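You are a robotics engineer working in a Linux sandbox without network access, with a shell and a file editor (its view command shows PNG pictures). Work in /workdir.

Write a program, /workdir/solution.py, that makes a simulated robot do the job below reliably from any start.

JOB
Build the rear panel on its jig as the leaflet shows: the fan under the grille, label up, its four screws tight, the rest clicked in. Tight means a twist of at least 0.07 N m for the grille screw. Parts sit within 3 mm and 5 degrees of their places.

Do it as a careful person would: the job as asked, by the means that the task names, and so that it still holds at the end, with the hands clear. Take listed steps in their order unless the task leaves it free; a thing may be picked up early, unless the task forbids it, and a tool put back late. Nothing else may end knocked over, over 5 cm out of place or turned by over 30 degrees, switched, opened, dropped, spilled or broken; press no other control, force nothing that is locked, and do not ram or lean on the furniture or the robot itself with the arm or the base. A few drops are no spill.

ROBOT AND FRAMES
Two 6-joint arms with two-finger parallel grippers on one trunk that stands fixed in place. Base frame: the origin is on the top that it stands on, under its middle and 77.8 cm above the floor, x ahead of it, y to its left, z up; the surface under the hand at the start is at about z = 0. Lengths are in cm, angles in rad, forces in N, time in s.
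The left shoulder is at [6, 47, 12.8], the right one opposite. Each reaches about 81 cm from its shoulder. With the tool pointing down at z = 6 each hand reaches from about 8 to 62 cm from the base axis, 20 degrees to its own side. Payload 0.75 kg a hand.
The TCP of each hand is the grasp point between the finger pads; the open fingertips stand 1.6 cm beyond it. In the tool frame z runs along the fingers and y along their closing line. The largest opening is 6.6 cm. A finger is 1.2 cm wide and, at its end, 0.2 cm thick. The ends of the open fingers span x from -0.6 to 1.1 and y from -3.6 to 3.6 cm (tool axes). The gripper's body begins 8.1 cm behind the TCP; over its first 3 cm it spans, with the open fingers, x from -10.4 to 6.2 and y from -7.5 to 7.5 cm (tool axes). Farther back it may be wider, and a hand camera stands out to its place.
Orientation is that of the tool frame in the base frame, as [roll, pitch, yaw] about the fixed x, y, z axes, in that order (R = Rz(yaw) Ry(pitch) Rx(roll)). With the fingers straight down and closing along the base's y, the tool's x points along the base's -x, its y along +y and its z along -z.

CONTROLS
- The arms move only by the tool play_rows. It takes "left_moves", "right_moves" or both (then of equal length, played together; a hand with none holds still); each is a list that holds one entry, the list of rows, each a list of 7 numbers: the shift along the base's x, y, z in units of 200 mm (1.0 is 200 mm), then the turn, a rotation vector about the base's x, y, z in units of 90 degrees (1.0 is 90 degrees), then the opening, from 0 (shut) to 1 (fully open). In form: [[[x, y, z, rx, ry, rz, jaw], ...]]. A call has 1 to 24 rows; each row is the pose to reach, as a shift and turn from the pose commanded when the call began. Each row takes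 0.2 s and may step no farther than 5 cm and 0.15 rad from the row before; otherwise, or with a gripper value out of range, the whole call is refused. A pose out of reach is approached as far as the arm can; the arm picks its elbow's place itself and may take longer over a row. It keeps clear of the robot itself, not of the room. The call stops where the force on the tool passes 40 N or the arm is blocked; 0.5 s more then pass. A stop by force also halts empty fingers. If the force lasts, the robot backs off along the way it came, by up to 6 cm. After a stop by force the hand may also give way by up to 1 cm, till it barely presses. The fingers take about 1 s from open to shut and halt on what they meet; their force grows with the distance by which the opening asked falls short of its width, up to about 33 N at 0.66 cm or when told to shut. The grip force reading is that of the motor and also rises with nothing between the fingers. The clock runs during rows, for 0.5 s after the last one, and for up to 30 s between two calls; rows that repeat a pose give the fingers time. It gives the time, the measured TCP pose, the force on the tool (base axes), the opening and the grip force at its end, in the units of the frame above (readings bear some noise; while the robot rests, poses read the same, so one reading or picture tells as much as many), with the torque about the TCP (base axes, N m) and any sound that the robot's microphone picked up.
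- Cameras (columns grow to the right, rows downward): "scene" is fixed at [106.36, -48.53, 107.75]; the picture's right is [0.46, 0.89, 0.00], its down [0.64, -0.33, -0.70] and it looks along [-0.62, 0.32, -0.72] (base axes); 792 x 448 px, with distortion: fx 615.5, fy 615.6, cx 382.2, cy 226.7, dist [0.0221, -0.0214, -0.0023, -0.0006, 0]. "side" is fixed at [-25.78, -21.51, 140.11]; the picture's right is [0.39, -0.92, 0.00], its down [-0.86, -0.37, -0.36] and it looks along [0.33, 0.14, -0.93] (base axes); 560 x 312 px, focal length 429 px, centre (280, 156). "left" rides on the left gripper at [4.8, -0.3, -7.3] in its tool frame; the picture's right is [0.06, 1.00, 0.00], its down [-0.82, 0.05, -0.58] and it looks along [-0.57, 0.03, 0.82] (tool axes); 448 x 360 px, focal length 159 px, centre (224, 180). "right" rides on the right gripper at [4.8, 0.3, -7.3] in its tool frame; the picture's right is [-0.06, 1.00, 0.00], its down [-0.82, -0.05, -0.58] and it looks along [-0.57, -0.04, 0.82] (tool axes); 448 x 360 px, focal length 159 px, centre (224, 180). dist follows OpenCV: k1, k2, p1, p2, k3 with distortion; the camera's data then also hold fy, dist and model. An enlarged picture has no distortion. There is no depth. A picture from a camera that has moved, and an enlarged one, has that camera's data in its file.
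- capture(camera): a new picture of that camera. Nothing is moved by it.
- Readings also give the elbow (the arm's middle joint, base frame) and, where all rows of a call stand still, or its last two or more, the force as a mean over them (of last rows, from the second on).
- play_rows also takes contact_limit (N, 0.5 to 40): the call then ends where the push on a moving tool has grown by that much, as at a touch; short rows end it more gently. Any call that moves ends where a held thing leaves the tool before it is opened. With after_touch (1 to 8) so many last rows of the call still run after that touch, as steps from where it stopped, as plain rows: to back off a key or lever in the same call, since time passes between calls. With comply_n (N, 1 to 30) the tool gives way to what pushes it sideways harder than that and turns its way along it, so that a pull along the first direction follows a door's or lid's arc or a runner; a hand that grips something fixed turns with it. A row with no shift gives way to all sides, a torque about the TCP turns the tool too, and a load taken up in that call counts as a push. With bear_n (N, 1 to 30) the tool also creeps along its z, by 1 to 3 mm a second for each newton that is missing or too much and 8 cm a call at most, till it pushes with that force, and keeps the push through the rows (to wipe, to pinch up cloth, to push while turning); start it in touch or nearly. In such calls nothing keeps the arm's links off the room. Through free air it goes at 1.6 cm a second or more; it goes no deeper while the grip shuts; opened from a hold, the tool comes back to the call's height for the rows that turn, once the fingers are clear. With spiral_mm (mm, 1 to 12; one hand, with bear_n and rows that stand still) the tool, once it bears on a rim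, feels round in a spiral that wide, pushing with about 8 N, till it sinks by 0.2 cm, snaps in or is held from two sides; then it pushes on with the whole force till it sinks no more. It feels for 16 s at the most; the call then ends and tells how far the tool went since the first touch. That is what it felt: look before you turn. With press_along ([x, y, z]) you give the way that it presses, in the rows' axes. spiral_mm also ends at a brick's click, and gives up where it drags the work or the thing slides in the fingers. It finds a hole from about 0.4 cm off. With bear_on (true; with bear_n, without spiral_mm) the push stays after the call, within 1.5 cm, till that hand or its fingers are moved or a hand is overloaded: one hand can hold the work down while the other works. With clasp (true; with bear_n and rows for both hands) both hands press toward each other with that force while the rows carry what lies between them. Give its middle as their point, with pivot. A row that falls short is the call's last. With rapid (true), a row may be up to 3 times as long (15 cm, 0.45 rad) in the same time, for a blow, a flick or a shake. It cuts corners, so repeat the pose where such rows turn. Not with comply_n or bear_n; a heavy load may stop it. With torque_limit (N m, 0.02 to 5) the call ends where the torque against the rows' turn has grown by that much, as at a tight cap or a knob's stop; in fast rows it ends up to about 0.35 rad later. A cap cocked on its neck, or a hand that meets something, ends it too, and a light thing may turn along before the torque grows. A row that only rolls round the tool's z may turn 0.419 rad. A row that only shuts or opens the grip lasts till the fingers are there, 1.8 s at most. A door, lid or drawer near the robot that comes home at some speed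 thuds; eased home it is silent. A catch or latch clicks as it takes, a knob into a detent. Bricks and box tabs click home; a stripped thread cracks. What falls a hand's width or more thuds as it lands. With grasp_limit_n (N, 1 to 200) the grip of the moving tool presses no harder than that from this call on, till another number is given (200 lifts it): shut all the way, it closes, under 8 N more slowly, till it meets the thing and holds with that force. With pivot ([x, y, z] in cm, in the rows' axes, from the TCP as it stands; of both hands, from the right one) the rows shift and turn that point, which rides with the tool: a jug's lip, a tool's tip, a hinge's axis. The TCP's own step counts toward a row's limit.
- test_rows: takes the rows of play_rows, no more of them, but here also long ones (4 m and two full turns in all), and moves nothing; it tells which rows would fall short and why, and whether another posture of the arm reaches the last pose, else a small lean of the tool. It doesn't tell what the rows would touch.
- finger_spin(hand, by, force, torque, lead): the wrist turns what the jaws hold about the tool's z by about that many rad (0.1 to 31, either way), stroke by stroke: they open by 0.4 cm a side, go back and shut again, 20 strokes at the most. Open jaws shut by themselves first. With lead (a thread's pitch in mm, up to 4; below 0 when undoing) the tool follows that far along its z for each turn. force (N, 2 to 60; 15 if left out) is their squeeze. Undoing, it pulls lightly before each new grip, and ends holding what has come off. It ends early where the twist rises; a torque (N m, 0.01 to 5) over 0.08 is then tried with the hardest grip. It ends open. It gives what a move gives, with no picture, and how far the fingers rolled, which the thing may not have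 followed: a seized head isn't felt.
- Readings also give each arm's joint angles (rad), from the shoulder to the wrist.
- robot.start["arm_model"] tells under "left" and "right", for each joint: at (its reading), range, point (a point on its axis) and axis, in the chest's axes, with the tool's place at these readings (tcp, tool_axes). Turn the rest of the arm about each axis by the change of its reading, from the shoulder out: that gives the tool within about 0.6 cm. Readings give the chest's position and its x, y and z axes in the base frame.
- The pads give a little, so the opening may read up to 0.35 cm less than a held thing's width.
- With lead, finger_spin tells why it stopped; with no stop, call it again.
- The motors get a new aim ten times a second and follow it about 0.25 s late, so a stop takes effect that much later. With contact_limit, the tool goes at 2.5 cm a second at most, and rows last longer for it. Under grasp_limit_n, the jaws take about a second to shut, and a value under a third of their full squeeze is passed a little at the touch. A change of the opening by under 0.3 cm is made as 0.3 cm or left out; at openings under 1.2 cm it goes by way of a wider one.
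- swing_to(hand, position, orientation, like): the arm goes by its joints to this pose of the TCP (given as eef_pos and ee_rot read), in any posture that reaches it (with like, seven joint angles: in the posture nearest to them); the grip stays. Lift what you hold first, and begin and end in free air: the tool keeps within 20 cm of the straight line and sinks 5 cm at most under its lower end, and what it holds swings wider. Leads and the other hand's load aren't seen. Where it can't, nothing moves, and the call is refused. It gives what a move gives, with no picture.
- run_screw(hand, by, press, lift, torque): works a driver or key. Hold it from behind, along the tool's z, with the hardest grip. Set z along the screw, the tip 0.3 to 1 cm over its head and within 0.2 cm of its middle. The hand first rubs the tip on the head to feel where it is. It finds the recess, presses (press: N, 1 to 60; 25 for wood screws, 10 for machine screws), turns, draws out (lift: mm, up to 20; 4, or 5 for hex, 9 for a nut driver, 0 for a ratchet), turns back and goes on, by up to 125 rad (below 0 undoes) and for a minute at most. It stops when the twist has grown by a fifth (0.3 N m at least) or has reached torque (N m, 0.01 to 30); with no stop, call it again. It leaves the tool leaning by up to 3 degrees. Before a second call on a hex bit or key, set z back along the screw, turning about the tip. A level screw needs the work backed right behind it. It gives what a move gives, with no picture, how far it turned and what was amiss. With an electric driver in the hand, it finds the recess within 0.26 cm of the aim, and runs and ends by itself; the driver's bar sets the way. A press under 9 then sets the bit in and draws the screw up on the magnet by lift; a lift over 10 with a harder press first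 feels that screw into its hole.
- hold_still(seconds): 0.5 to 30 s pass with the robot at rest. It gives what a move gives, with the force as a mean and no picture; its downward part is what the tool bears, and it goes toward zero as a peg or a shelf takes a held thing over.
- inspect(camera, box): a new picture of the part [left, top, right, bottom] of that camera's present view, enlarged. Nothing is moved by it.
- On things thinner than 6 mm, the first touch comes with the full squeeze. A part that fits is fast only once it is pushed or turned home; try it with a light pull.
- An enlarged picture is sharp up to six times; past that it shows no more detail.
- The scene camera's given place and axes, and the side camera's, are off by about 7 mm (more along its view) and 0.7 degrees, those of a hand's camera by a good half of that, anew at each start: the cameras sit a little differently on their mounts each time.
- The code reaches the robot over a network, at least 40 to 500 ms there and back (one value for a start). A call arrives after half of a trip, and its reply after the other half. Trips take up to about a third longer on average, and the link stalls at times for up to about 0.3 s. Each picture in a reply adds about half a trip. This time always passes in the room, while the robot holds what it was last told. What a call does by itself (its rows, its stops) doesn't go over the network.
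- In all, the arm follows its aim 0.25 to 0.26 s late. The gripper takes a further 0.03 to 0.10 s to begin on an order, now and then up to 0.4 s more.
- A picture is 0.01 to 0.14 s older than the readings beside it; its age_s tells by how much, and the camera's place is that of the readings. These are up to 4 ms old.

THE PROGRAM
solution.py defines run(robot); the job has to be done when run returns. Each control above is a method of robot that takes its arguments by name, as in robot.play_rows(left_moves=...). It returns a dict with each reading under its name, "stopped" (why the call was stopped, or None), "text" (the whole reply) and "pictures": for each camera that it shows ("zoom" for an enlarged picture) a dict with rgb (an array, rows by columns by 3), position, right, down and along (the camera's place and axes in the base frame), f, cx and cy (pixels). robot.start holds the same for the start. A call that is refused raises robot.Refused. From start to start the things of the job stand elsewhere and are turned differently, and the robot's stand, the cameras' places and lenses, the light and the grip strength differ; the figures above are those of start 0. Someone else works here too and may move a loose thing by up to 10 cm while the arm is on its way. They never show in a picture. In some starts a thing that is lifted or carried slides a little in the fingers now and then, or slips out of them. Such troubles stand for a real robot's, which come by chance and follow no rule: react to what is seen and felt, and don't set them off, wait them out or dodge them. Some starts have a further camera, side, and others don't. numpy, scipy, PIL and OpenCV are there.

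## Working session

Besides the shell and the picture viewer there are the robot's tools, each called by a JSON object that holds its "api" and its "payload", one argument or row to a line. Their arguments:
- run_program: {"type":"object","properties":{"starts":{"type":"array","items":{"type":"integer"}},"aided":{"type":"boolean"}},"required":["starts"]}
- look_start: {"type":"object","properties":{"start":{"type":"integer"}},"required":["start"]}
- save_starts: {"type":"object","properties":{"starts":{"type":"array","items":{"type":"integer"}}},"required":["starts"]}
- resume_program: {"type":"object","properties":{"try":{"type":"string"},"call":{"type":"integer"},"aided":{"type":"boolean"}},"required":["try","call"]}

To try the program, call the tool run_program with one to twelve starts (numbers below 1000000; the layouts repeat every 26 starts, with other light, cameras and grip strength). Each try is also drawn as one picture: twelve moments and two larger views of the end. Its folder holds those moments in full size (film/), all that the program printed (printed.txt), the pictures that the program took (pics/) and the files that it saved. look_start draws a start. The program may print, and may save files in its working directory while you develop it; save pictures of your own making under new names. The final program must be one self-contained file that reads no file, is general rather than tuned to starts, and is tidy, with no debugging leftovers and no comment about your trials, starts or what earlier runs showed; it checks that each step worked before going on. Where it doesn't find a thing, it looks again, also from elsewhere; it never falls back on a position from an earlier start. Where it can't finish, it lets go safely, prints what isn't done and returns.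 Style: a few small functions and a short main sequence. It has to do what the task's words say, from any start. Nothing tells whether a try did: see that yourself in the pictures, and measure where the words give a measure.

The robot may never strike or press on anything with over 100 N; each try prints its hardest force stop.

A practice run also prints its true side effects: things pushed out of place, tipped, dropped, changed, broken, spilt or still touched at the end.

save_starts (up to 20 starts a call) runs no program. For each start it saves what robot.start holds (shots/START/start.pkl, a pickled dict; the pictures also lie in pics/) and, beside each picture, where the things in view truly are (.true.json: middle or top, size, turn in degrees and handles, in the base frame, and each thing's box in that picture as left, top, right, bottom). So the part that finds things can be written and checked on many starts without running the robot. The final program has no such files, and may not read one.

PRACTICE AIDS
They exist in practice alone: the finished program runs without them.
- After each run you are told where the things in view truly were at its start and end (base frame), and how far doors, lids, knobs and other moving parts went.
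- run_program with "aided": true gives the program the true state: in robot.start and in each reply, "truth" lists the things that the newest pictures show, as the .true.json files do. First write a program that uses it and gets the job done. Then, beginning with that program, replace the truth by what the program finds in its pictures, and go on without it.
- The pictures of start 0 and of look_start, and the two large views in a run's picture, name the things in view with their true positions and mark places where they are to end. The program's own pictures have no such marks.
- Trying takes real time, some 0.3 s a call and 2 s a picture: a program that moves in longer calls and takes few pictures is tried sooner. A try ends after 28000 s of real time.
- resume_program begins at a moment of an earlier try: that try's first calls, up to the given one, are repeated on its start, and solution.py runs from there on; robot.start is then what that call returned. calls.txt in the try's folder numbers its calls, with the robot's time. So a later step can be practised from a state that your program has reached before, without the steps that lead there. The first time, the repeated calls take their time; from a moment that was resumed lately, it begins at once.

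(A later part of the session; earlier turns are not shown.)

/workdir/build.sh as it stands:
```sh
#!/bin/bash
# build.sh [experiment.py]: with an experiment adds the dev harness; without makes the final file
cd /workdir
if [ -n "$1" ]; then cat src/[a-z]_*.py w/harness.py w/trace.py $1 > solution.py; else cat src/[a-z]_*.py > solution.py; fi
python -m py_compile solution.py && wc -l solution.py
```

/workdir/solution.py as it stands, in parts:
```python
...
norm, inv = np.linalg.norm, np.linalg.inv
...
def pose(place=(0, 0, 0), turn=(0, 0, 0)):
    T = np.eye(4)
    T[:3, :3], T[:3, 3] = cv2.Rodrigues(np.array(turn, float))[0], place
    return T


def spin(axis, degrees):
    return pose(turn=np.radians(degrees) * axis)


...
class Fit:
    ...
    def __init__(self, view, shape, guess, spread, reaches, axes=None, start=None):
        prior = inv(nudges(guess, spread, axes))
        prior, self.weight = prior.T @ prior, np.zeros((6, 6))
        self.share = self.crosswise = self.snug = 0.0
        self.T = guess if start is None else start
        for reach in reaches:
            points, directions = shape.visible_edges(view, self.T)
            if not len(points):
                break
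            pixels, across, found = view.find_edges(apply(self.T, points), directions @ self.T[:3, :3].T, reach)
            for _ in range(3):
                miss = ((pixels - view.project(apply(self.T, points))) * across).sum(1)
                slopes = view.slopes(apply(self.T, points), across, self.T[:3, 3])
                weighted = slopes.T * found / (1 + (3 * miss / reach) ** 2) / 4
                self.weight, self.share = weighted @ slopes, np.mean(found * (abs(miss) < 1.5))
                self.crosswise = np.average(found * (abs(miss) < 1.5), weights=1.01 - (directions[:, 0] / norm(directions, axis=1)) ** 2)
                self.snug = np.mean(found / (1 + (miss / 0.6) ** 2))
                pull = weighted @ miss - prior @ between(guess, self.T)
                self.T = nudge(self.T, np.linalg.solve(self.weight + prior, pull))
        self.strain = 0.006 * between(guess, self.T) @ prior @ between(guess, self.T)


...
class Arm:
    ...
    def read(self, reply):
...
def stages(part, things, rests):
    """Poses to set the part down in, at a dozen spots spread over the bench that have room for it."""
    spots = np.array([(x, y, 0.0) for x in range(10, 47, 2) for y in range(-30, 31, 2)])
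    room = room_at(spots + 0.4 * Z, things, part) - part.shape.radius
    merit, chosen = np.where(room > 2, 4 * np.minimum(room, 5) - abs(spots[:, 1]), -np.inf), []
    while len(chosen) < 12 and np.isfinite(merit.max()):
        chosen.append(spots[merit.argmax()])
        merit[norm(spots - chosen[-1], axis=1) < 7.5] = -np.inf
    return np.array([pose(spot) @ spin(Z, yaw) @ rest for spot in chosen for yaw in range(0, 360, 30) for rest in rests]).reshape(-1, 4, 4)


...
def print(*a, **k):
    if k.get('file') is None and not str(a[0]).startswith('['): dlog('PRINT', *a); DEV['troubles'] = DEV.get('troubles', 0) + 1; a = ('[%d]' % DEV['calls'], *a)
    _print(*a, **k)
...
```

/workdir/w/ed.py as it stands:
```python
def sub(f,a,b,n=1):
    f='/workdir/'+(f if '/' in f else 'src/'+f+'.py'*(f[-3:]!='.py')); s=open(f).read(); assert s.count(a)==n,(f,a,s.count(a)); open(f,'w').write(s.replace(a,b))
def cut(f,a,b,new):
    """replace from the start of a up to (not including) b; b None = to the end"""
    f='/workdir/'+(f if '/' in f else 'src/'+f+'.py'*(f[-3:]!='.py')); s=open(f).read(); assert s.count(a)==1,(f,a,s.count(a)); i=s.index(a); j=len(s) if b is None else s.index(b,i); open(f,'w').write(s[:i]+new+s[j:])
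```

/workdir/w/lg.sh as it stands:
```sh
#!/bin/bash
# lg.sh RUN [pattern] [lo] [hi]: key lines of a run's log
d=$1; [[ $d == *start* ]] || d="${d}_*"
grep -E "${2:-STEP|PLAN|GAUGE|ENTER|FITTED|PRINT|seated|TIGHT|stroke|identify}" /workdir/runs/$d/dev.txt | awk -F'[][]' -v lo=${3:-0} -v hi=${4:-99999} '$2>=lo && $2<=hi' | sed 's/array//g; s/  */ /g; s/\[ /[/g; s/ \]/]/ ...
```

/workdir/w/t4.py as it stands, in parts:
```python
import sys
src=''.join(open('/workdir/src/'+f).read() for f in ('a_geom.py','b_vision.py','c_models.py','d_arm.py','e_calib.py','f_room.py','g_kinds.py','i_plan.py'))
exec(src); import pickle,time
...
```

```bash
cd /workdir; cat w/t22.py; python w/t22.py 085 2>&1 | tail -15 | cut -c1-200; python w/t22.py 087 2>&1 | tail -15 | cut -c1-200
```

```text
"""true turn of each screw beyond six turns, and the entry statistics"""
import sys, glob, re, numpy as np
ex = []
for run in sys.argv[1:]:
  for f in sorted(glob.glob('/workdir/runs/%s_start*/dev.txt' % run), key=lambda f: int(f.split('start')[1].split('/')[0])):
    L = open(f).read().split('\n'); st, fin, n, tw = {}, {}, {}, {}; cur = []
    for l in L:
        m = re.search(r'STROKE (\d+) (\S+)', l)
        if m: cur.append((int(m[1]), float(m[2])))
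        m = re.search(r'(FITTED|SEATED) screw .*\(\[(\S+), (\S+), (\S+)\], (\S+), (\S+)\)', l)
        if m:
            k = (round(float(m[2])), round(float(m[3])))
            if m[1] == 'FITTED': st[k] = float(m[5])
            elif float(m[4]) < 3.5: fin[k] = float(m[5]); n[k] = n.get(k, 0) + sum(a > 10 for a, _ in cur); tw[k] = cur[-1][1] if cur else tw.get(k); cur = []
    row = [((st[k] - fin[k]) % 360, n[k], tw[k]) for k in st if k in fin]; ex += [r[0] for r in row]
    print(f.split('/')[3], ' '.join('%3d(%d,%.2f)' % r for r in row))
print(np.percentile(ex, [0, 5, 25, 50, 75, 95, 100]))
085_start95  73(4,0.12)  56(4,0.12)  53(4,0.15)  72(4,0.14)
085_start96  76(4,0.22)  62(4,0.10) 100(4,0.18) 131(4,0.12)
085_start97  95(4,0.17)  64(4,0.18)  77(4,0.09)  68(4,0.13)
085_start98  69(4,0.10)  75(4,0.09)  89(4,0.19)  96(4,0.21)
085_start99 113(12,0.11)  95(4,0.15)  83(4,0.20)
085_start100  80(4,0.17)  61(4,0.14)  36(4,0.16)  77(4,0.16)
085_start101  77(4,0.07)  68(4,0.19)  80(4,0.17)  73(4,0.13)
085_start102 
085_start103 100(5,0.19)  87(4,0.13)  88(4,0.13) 102(4,0.14)
085_start104 124(4,0.11)  63(4,0.13)  74(4,0.18) 123(4,0.15)
085_start105  66(4,0.09) 116(4,0.11) 138(4,0.19)  76(4,0.10)
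085_start106  87(4,0.25)  63(4,0.13)  84(4,0.09)  86(4,0.16)
[ 36.   56.5  68.5  77.   95.  123.9 138. ]
087_start107  92(5,0.17)  95(4,0.09)  93(4,0.17)  76(4,0.17)
087_start108 100(4,0.15)  66(4,0.19)  94(4,0.23) 131(4,0.21)
087_start109  83(5,0.13)  65(4,0.13)  78(4,0.17)  70(4,0.15)
087_start110 142(4,0.18)  86(4,0.16)  81(4,0.13)  76(4,0.12)
087_start111  70(6,0.18)  86(7,0.14)  92(7,0.10) 119(4,0.16)
087_start112 117(4,0.10)  62(4,0.11)  84(4,0.09)  80(4,0.10)
087_start113 109(4,0.11)  70(5,0.18) 102(7,0.13)  74(4,0.16)
087_start114  83(6,0.14)  64(4,0.15)  90(5,0.15)  72(4,0.06)
087_start115  71(5,0.20)  59(4,0.22)  89(4,0.08)  75(5,0.13)
087_start116  84(6,0.12) 121(4,0.13)  98(4,0.13)  81(4,0.16)
087_start117  68(4,0.07)  76(4,0.09)  79(5,0.14)  69(4,0.16)
087_start118  86(5,0.10)  56(4,0.15) 100(7,0.24)  85(4,0.16)
[ 56.    62.7   71.75  83.    93.25 120.3  142.  ]
```

```bash
cd /workdir; W=140 w/lg.sh 085_start99 "STEP tigh|FITTED screw|SEATED screw|STROKE 3" 250 1000 | grep -v "turned [0-9]\.\|turned [12][0-9]\.\|turned 3[0-6]" | cut -c1-120
```

```text
[255] SEATED screw [-0.01 0.02 -0.09 0.09 0.3 0.02] ([23.3, 8.6, 3.8], 168.0, 0)
[255] FITTED screw [23.17 8.13 3.85] ([23.3, 8.6, 3.8], 168.0, 0)
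[306] SEATED screw [-0.03 0.04 -0.09 0.38 0.23 -0.02] ([28.3, 3.5, 3.8], 123.0, 0)
[306] FITTED screw [28.12 3.08 3.85] ([28.3, 3.5, 3.8], 123.0, 0)
[404] SEATED screw [0.01 -0.09 -0.05 0.26 0.6 -0.03] ([28.3, 8.5, 3.8], -165.0, 0)
[404] FITTED screw [28.17 8.08 3.85] ([28.3, 8.5, 3.8], -165.0, 0)
[456] SEATED screw [-0.04 -0.04 0. -0.12 -0.16 -0.05] ([23.3, 3.5, 3.8], 174.0, 0)
[456] FITTED screw [23.12 3.13 3.85] ([23.3, 3.5, 3.8], 174.0, 0)
[456] STEP tighten screw 1
[461] SEATED screw [-0.01 -0.06 -0.02 -0.74 -0.18 0.05] ([23.3, 8.5, 3.8], 168.0, 0)
[517] STROKE 3 0.03 turned 37.03 w 0.78 M 0.03 Fz -0.3
[533] STROKE 3 0.24 turned 39.40 w 0.78 M 0.24 Fz -2.4
[550] STROKE 3 0.10 turned 41.77 w 0.76 M 0.1 Fz -3.1
[563] STROKE 3 0.09 turned 44.15 w 0.76 M 0.09 Fz -0.1
[576] STROKE 3 0.09 turned 46.51 w 0.78 M 0.09 Fz -1.9
[591] STROKE 3 0.18 turned 48.88 w 0.8 M 0.18 Fz -2.5
[593] SEATED screw [-0.06 0. -0.01 0.47 -1.64 0.05] ([23.3, 8.5, 3.4], 75.0, 0)
[593] STEP tighten screw 2
[595] SEATED screw [-0.05 -0.04 0.03 0.07 -0.27 0.] ([28.3, 3.5, 3.8], 123.0, 0)
[659] STROKE 3 0.07 turned 37.03 w 0.78 M 0.07 Fz 2.5
[674] STROKE 3 0.14 turned 39.39 w 0.76 M 0.14 Fz -2.4
[690] STROKE 3 0.13 turned 41.75 w 0.76 M 0.13 Fz 2.9
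[705] STROKE 3 0.12 turned 44.13 w 0.76 M 0.12 Fz 0.7
[725] STROKE 3 0.01 turned 46.49 w 0.76 M 0.01 Fz 4.4
[738] STROKE 3 0.09 turned 48.86 w 0.78 M 0.09 Fz -1.2
[753] STROKE 3 0.08 turned 51.22 w 0.76 M 0.08 Fz -0.1
[768] STROKE 3 0.10 turned 53.59 w 0.8 M 0.1 Fz -4.2
[782] STROKE 3 0.11 turned 55.96 w 0.8 M 0.11 Fz -1.9
[784] SEATED screw [-0.06 -0. 0.02 0.51 -1.55 0.02] ([28.3, 3.5, 3.4], 27.0, 0)
[786] SEATED screw [-0.04 -0.05 0.07 -0.51 -0.31 0.03] ([28.3, 3.5, 3.4], 27.0, 0)
[812] STROKE 3 0.14 turned 58.33 w 0.78 M 0.14 Fz -3.3
[827] STROKE 3 0.17 turned 60.70 w 0.78 M 0.17 Fz -3.6
[842] STROKE 3 0.21 turned 63.08 w 0.8 M 0.21 Fz -2.8
[856] STROKE 3 0.11 turned 65.45 w 0.78 M 0.11 Fz -2.3
[858] SEATED screw [-0.07 0.02 -0.04 0.03 -1.61 -0.] ([28.3, 3.5, 3.4], 10.0, 0)
[858] STEP tighten screw 3
[860] SEATED screw [-0.06 -0.06 -0.06 -0.91 -1.48 -0.07] ([28.3, 8.5, 3.8], -164.0, 0)
[919] STROKE 3 -0.01 turned 37.02 w 0.78 M -0.01 Fz -2.9
[933] STROKE 3 0.15 turned 39.40 w 0.76 M 0.15 Fz 0.2
[946] STROKE 3 0.15 turned 41.77 w 0.78 M 0.15 Fz -0.5
[960] STROKE 3 0.12 turned 44.14 w 0.74 M 0.12 Fz 0.7
[973] STROKE 3 0.15 turned 46.51 w 0.76 M 0.15 Fz -0.8
[975] SEATED screw [-0.07 -0. -0. 0.67 -2.03 0.03] ([28.3, 8.5, 3.4], 100.0, 0)
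[975] STEP tighten screw 4
[977] SEATED screw [0.01 -0.06 0.05 0.35 -0.95 -0.01] ([23.3, 3.5, 3.8], 174.0, 0)
```

```bash
cd /workdir; ./build.sh; cat src/a_geom.py src/e_calib.py; python - <<'E'
import ast,re,collections
s=open('/workdir/solution.py').read(); t=ast.parse(s)
defs=set()
for n in ast.walk(t):
    if isinstance(n,(ast.FunctionDef,ast.ClassDef)): defs.add(n.name)
    elif isinstance(n,ast.Name) and isinstance(n.ctx,ast.Store): defs.add(n.id)
    elif isinstance(n,ast.Attribute) and isinstance(n.ctx,ast.Store): defs.add(n.attr)
    elif isinstance(n,ast.alias): defs.add(n.asname or n.name)
uses=collections.Counter([n.id for n in ast.walk(t) if isinstance(n,ast.Name) and isinstance(n.ctx,ast.Load)]+[n.attr for n in ast.walk(t) if isinstance(n,ast.Attribute) and isinstance(n.ctx,ast.Load)])
print('unused',[d for d in defs if not uses[d]])
for f in ast.walk(t):
    if isinstance(f,ast.FunctionDef):
        used={n.id for n in ast.walk(f) if isinstance(n,ast.Name) and isinstance(n.ctx,ast.Load)}
        un=[a.arg for a in f.args.args if a.arg not in used]+[n.id for n in ast.walk(f) if isinstance(n,ast.Name) and isinstance(n.ctx,ast.Store) and n.id not in used and n.id!='_']
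        if un: print(f.name,un)
print([ (f.name,f.end_lineno-f.lineno) for f in ast.walk(t) if isinstance(f,ast.FunctionDef) and f.end_lineno-f.lineno>22])
print([l[:60] for l in s.split('\n') if len(l)>135], re.findall(r'open\(|pickle|truth|/workdir',s))
E
```

```text
1754 solution.py
"""Builds the rear panel on its jig with two arms and their hand cameras.

Lengths are in cm, angles in rad unless a name says degrees, poses are 4 x 4 matrices.
"""
from collections import Counter
from contextlib import suppress
from itertools import compress, product

import cv2
import numpy as np
from scipy.optimize import least_squares
from scipy.spatial import ConvexHull
from scipy.spatial.transform import Rotation

# ---------------------------------------------------------------- geometry

X, Y, Z = np.eye(3)
DOWN = np.diag([-1.0, 1.0, -1.0, 1.0])
norm, inv = np.linalg.norm, np.linalg.inv


class Trouble(Exception):
    """A step did not work out."""


class Lost(Trouble):
    """A part has to be looked for afresh."""

    def __init__(self, part, why='is not where it was'):
        super().__init__('the %s %s' % (part.kind.name, why))
        self.part = part


def pose(place=(0, 0, 0), turn=(0, 0, 0)):
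    T = np.eye(4)
    T[:3, :3], T[:3, 3] = cv2.Rodrigues(np.array(turn, float))[0], place
    return T


def spin(axis, degrees):
    return pose(turn=np.radians(degrees) * axis)


def apply(T, points):
    return np.asarray(points, float) @ T[:3, :3].T + T[:3, 3]


def nudge(T, step):
    """T shifted by step[:3] and turned about its own origin by step[3:], in the outer axes."""
    out = pose(turn=step[3:]) @ T
    out[:3, 3] = T[:3, 3] + step[:3]
    return out


def between(A, B):
    """The step that nudges A onto B."""
    return np.r_[B[:3, 3] - A[:3, 3], Rotation.from_matrix(B[:3, :3] @ A[:3, :3].T).as_rotvec()]


def raised(T, height):
    return pose(height * Z) @ T


def heading(vector):
    return np.degrees(np.arctan2(vector[1], vector[0]))


def turns(axis, angles):
    """Rotation matrices about the y (1) or z (2) axis."""
    R = np.zeros(np.shape(angles) + (3, 3))
    i, j = (axis + 1) % 3, (axis + 2) % 3
    R[..., axis, axis] = 1
    R[..., i, i] = R[..., j, j] = np.cos(angles)
    R[..., j, i] = np.sin(angles)
    R[..., i, j] = -np.sin(angles)
    return R


# ---------------------------------------------------------------- kinematics

UPPER_ARM, FOREARM, HAND = np.array([6.0, 0, 30]), 30.0, 20.0
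JOINT_LOW = np.array([-1.5, -1.75, 0.45, -3.0, 0.25, -3.0])
JOINT_HIGH = np.array([2.1, 1.19, 3.05, 3.0, 2.16, 3.0])


def shoulder(sign):
    return np.array([6.0, -47 * sign, 12.8])


def forward(q, sign):
    """Tool poses, elbows and wrists for joint angles (..., 6); sign is 1 right, -1 left."""
    upper = turns(2, sign * q[..., 0]) @ turns(1, q[..., 1])
    fore = upper @ turns(1, q[..., 2])
    T = np.zeros(q.shape[:-1] + (4, 4))
    T[..., :3, :3] = fore @ turns(2, sign * q[..., 3]) @ turns(1, q[..., 4]) @ turns(2, sign * q[..., 5])
    elbow = shoulder(sign) + upper @ UPPER_ARM
    wrist = elbow + FOREARM * fore[..., 2]
    T[..., :3, 3], T[..., 3, 3] = wrist + HAND * T[..., :3, 2], 1
    return T, elbow, wrist


def inverse(T, sign):
    """Elbow-up joint angles for tool poses (..., 4, 4)."""
    x, y, z = np.moveaxis(T[..., :3, 3] - HAND * T[..., :3, 2] - shoulder(sign), -1, 0)
    upper, crook = norm(UPPER_ARM), np.arctan2(UPPER_ARM[0], UPPER_ARM[2])
    bend = np.arccos(np.clip((x * x + y * y + z * z - upper ** 2 - FOREARM ** 2) / (2 * upper * FOREARM), -1, 1))
    pan = np.arctan2(y, x)
    lift = np.arctan2(np.hypot(x, y), z) - np.arctan2(FOREARM * np.sin(bend), upper + FOREARM * np.cos(bend))
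    W = np.swapaxes(turns(2, pan) @ turns(1, lift + bend), -1, -2) @ T[..., :3, :3]
    return np.stack([sign * pan, lift - crook, bend + crook, sign * np.arctan2(W[..., 1, 2], W[..., 0, 2]),
                     np.arccos(np.clip(W[..., 2, 2], -1, 1)), sign * np.arctan2(W[..., 2, 1], -W[..., 2, 0])], -1)


# ---------------------------------------------------------------- calibration on the jig

ERROR_SPREAD = np.r_[[0.04] * 6, 0.008, 0.008, [0.3] * 3, [0.008] * 3]
LOOSE = np.array([3, 3, 3, 0.1, 0.1, 0.1])


def level(T, z):
    """T laid flat at height z."""
    return pose((*T[:2, 3], z)) @ spin(Z, heading(T[:3, 0]))


def all_pixels(view):
    return np.moveaxis(np.indices(view.rgb.shape[:2])[::-1], 0, -1)


def largest_patch(mask):
    _, labels, stats, _ = cv2.connectedComponentsWithStats(mask.astype(np.uint8))
    return labels == 1 + np.argmax(np.r_[stats[1:, cv2.CC_STAT_AREA], 0])


def rectangle_poses(points):
    """Both poses that lay the x axis along a cloud of points on the bench."""
    middle, (length, width), angle = cv2.minAreaRect(points[:, :2].astype(np.float32))
    return [pose((*middle, 0)) @ spin(Z, angle + 90 * (length < width) + flip) for flip in (0, 180)]


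def jig_guesses(view):
    red, green, blue = np.moveaxis(view.smooth, -1, 0)
    ground = view.on_level(all_pixels(view), 1)
    mask = (blue - red > 0.42 * blue) & (blue > green + 8) & (abs(ground[..., :2] - (24, 0)) < (18, 36)).all(-1)
    plate = largest_patch(cv2.erode(mask.astype(np.uint8), np.ones((3, 3))))
    poses = rectangle_poses(ground[plate]) if plate.sum() > 500 else []
    return [T @ pose(shift * X) for T in poses for shift in (-2.5, 0, 2.5)]


def note(arm, view, fit, blur, of_jig):
    """One sighting of the jig or the fingers, with the matrix that weighs its misfit."""
    spread = inv(fit.weight + 1e-6 * np.eye(6)) + np.diag(blur * np.repeat([1, 0.05], 3)) ** 2
    return arm, arm.q, view.T, fit.T, np.linalg.cholesky(inv(spread)).T, of_jig


def solve_errors(arms, jig, notes):
    """The arms' errors and the jig's pose that explain all sightings best."""
    flat = level(jig.T, 0)

    def misfit(x):
        errors, T = dict(zip(arms, x[3:].reshape(2, -1))), nudge(flat, np.r_[x[:2], 0, 0, 0, x[2]])
        rows = [weigh @ between(seen, camera @ inv(arm.camera(q, errors[arm])) @ (T if of_jig else arm.tool(q, errors[arm])))
                for arm, q, camera, seen, weigh, of_jig in notes]
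        return np.r_[np.concatenate(rows), x[3:] / np.tile(ERROR_SPREAD, 2)]

    x = least_squares(misfit, np.r_[0, 0, 0, arms[0].errors, arms[1].errors], loss='soft_l1', f_scale=2, x_scale='jac').x
    jig.T, arms[0].errors, arms[1].errors = nudge(flat, np.r_[x[:2], 0, 0, 0, x[2]]), x[3:17], x[17:]


def sight_jig(view, jig):
    """The jig in this view: near where it is expected, else wherever it is blue."""
    best = None
    for guess in ([] if jig.T is None else [jig.T]) + jig_guesses(view):
        fit = Fit(view, JIG, guess, LOOSE, (14, 10, 7, 5, 4, 3, 2))
        best = fit if fit.share > (best.share if best else 0.66) else best
        if best and guess is jig.T:
            break
    return best


def varied_views(arm, jig, count):
    """Free poses that look at the jig, as unlike each other as may be, in a short round."""
    poses = np.array([sight(jig.T[:3, 3] + (0, along, 1), bearing, slant, distance) for along, bearing, slant, distance
                      in product((-9, -3, 3, 9), range(0, 360, 15), (5, 25, 45), (18, 24))])
    poses = poses[arm.gaps(arm.joints(poses), OPEN, 0.5) > 2]
    q, chosen, tour = arm.joints(poses) * (3, 3, 2, 2, 2, 1), [0], [arm.q * (3, 3, 2, 2, 2, 1)]
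    while len(chosen) < min(count, len(q)):
        chosen.append(norm(q[:, None] - q[chosen], axis=2).min(1).argmax())
    while chosen and len(q):
        nearest = chosen.pop(norm(q[chosen] - tour[-1], axis=1).argmin())
        tour.append(q[nearest])
        yield poses[nearest]


def calibrate(arms, things):
    """Finds the jig, and from views of it where hands and cameras truly are."""
    jig, notes = Thing(JIG, None, JIG_FITTINGS), []

    def take(arm, poses):
        view = view_from(arm, poses)
        fit = view and sight_jig(view, jig)
        if fit:
            notes.append(note(arm, view, fit, 0.02, True))
            jig.T = fit.T if jig.T is None else jig.T
            solve_errors(arms, jig, notes)
        return bool(fit)

    for arm in arms:
        starts = [sight((x, -y * arm.sign, 1), 0, 15, 31) for x, y in ((23, 10), (20, 4), (27, 14), (17, 14))]
        if not any(take(arm, [T]) for T in starts) or sum(take(arm, [T]) for T in varied_views(arm, jig, 10)) < 5:
            raise Trouble('the %s camera does not find the jig' % arm.side)
        notes += finger_notes(arm)
        solve_errors(arms, jig, notes)
        park(arm)
    things += [jig, *surroundings(jig)]
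    return jig


def finger_notes(arm):
    notes = []
    for opening in (2.5, OPEN):
        arm.grip(opening)
        view = arm.look(apply(arm.tool(), TIP - Z), opening + 1.5)
        view.blockers = [(fingers(arm.opening, 3.3, 5.9), arm.tool())]
        fit = Fit(view, fingers(arm.opening, 0, 3.5), arm.tool(), [0.2] * 3 + [0.01] * 3, (12, 8, 5, 3, 2))
        if fit.share > 0.4:
            notes.append(note(arm, view, fit, 0.03, False))
    return notes
unused ['_']
calibrate ['things', 'things']
fetch ['doubt', 'kind']
bend ['self']
[('plan', 24)]
['                self.crosswise = np.average(found * (abs(mis', '    return np.array([pose(spot) @ spin(Z, yaw) @ rest for sp'] []
```

```bash
cd /workdir; python - <<'E'
exec(open('/workdir/w/ed.py').read())
sub('b_vision','''                self.weight, self.share = weighted @ slopes, np.mean(found * (abs(miss) < 1.5))
                self.crosswise = np.average(found * (abs(miss) < 1.5), weights=1.01 - (directions[:, 0] / norm(directions, axis=1)) ** 2)
''','''                self.weight, close = weighted @ slopes, found * (abs(miss) < 1.5)
                self.share = close.mean()
                self.crosswise = np.average(close, weights=1.01 - (directions[:, 0] / norm(directions, axis=1)) ** 2)
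''')
sub('i_plan','''    return np.array([pose(spot) @ spin(Z, yaw) @ rest for spot in chosen for yaw in range(0, 360, 30) for rest in rests]).reshape(-1, 4, 4)
''','''    places = [pose(spot) @ spin(Z, yaw) @ rest for spot, yaw, rest in product(chosen, range(0, 360, 30), rests)]
    return np.reshape(places, (-1, 4, 4))
''')
E
./build.sh; rm -rf src_088; cp -r src src_088; cp solution.py w/final_088.py
```

```text
1756 solution.py
```

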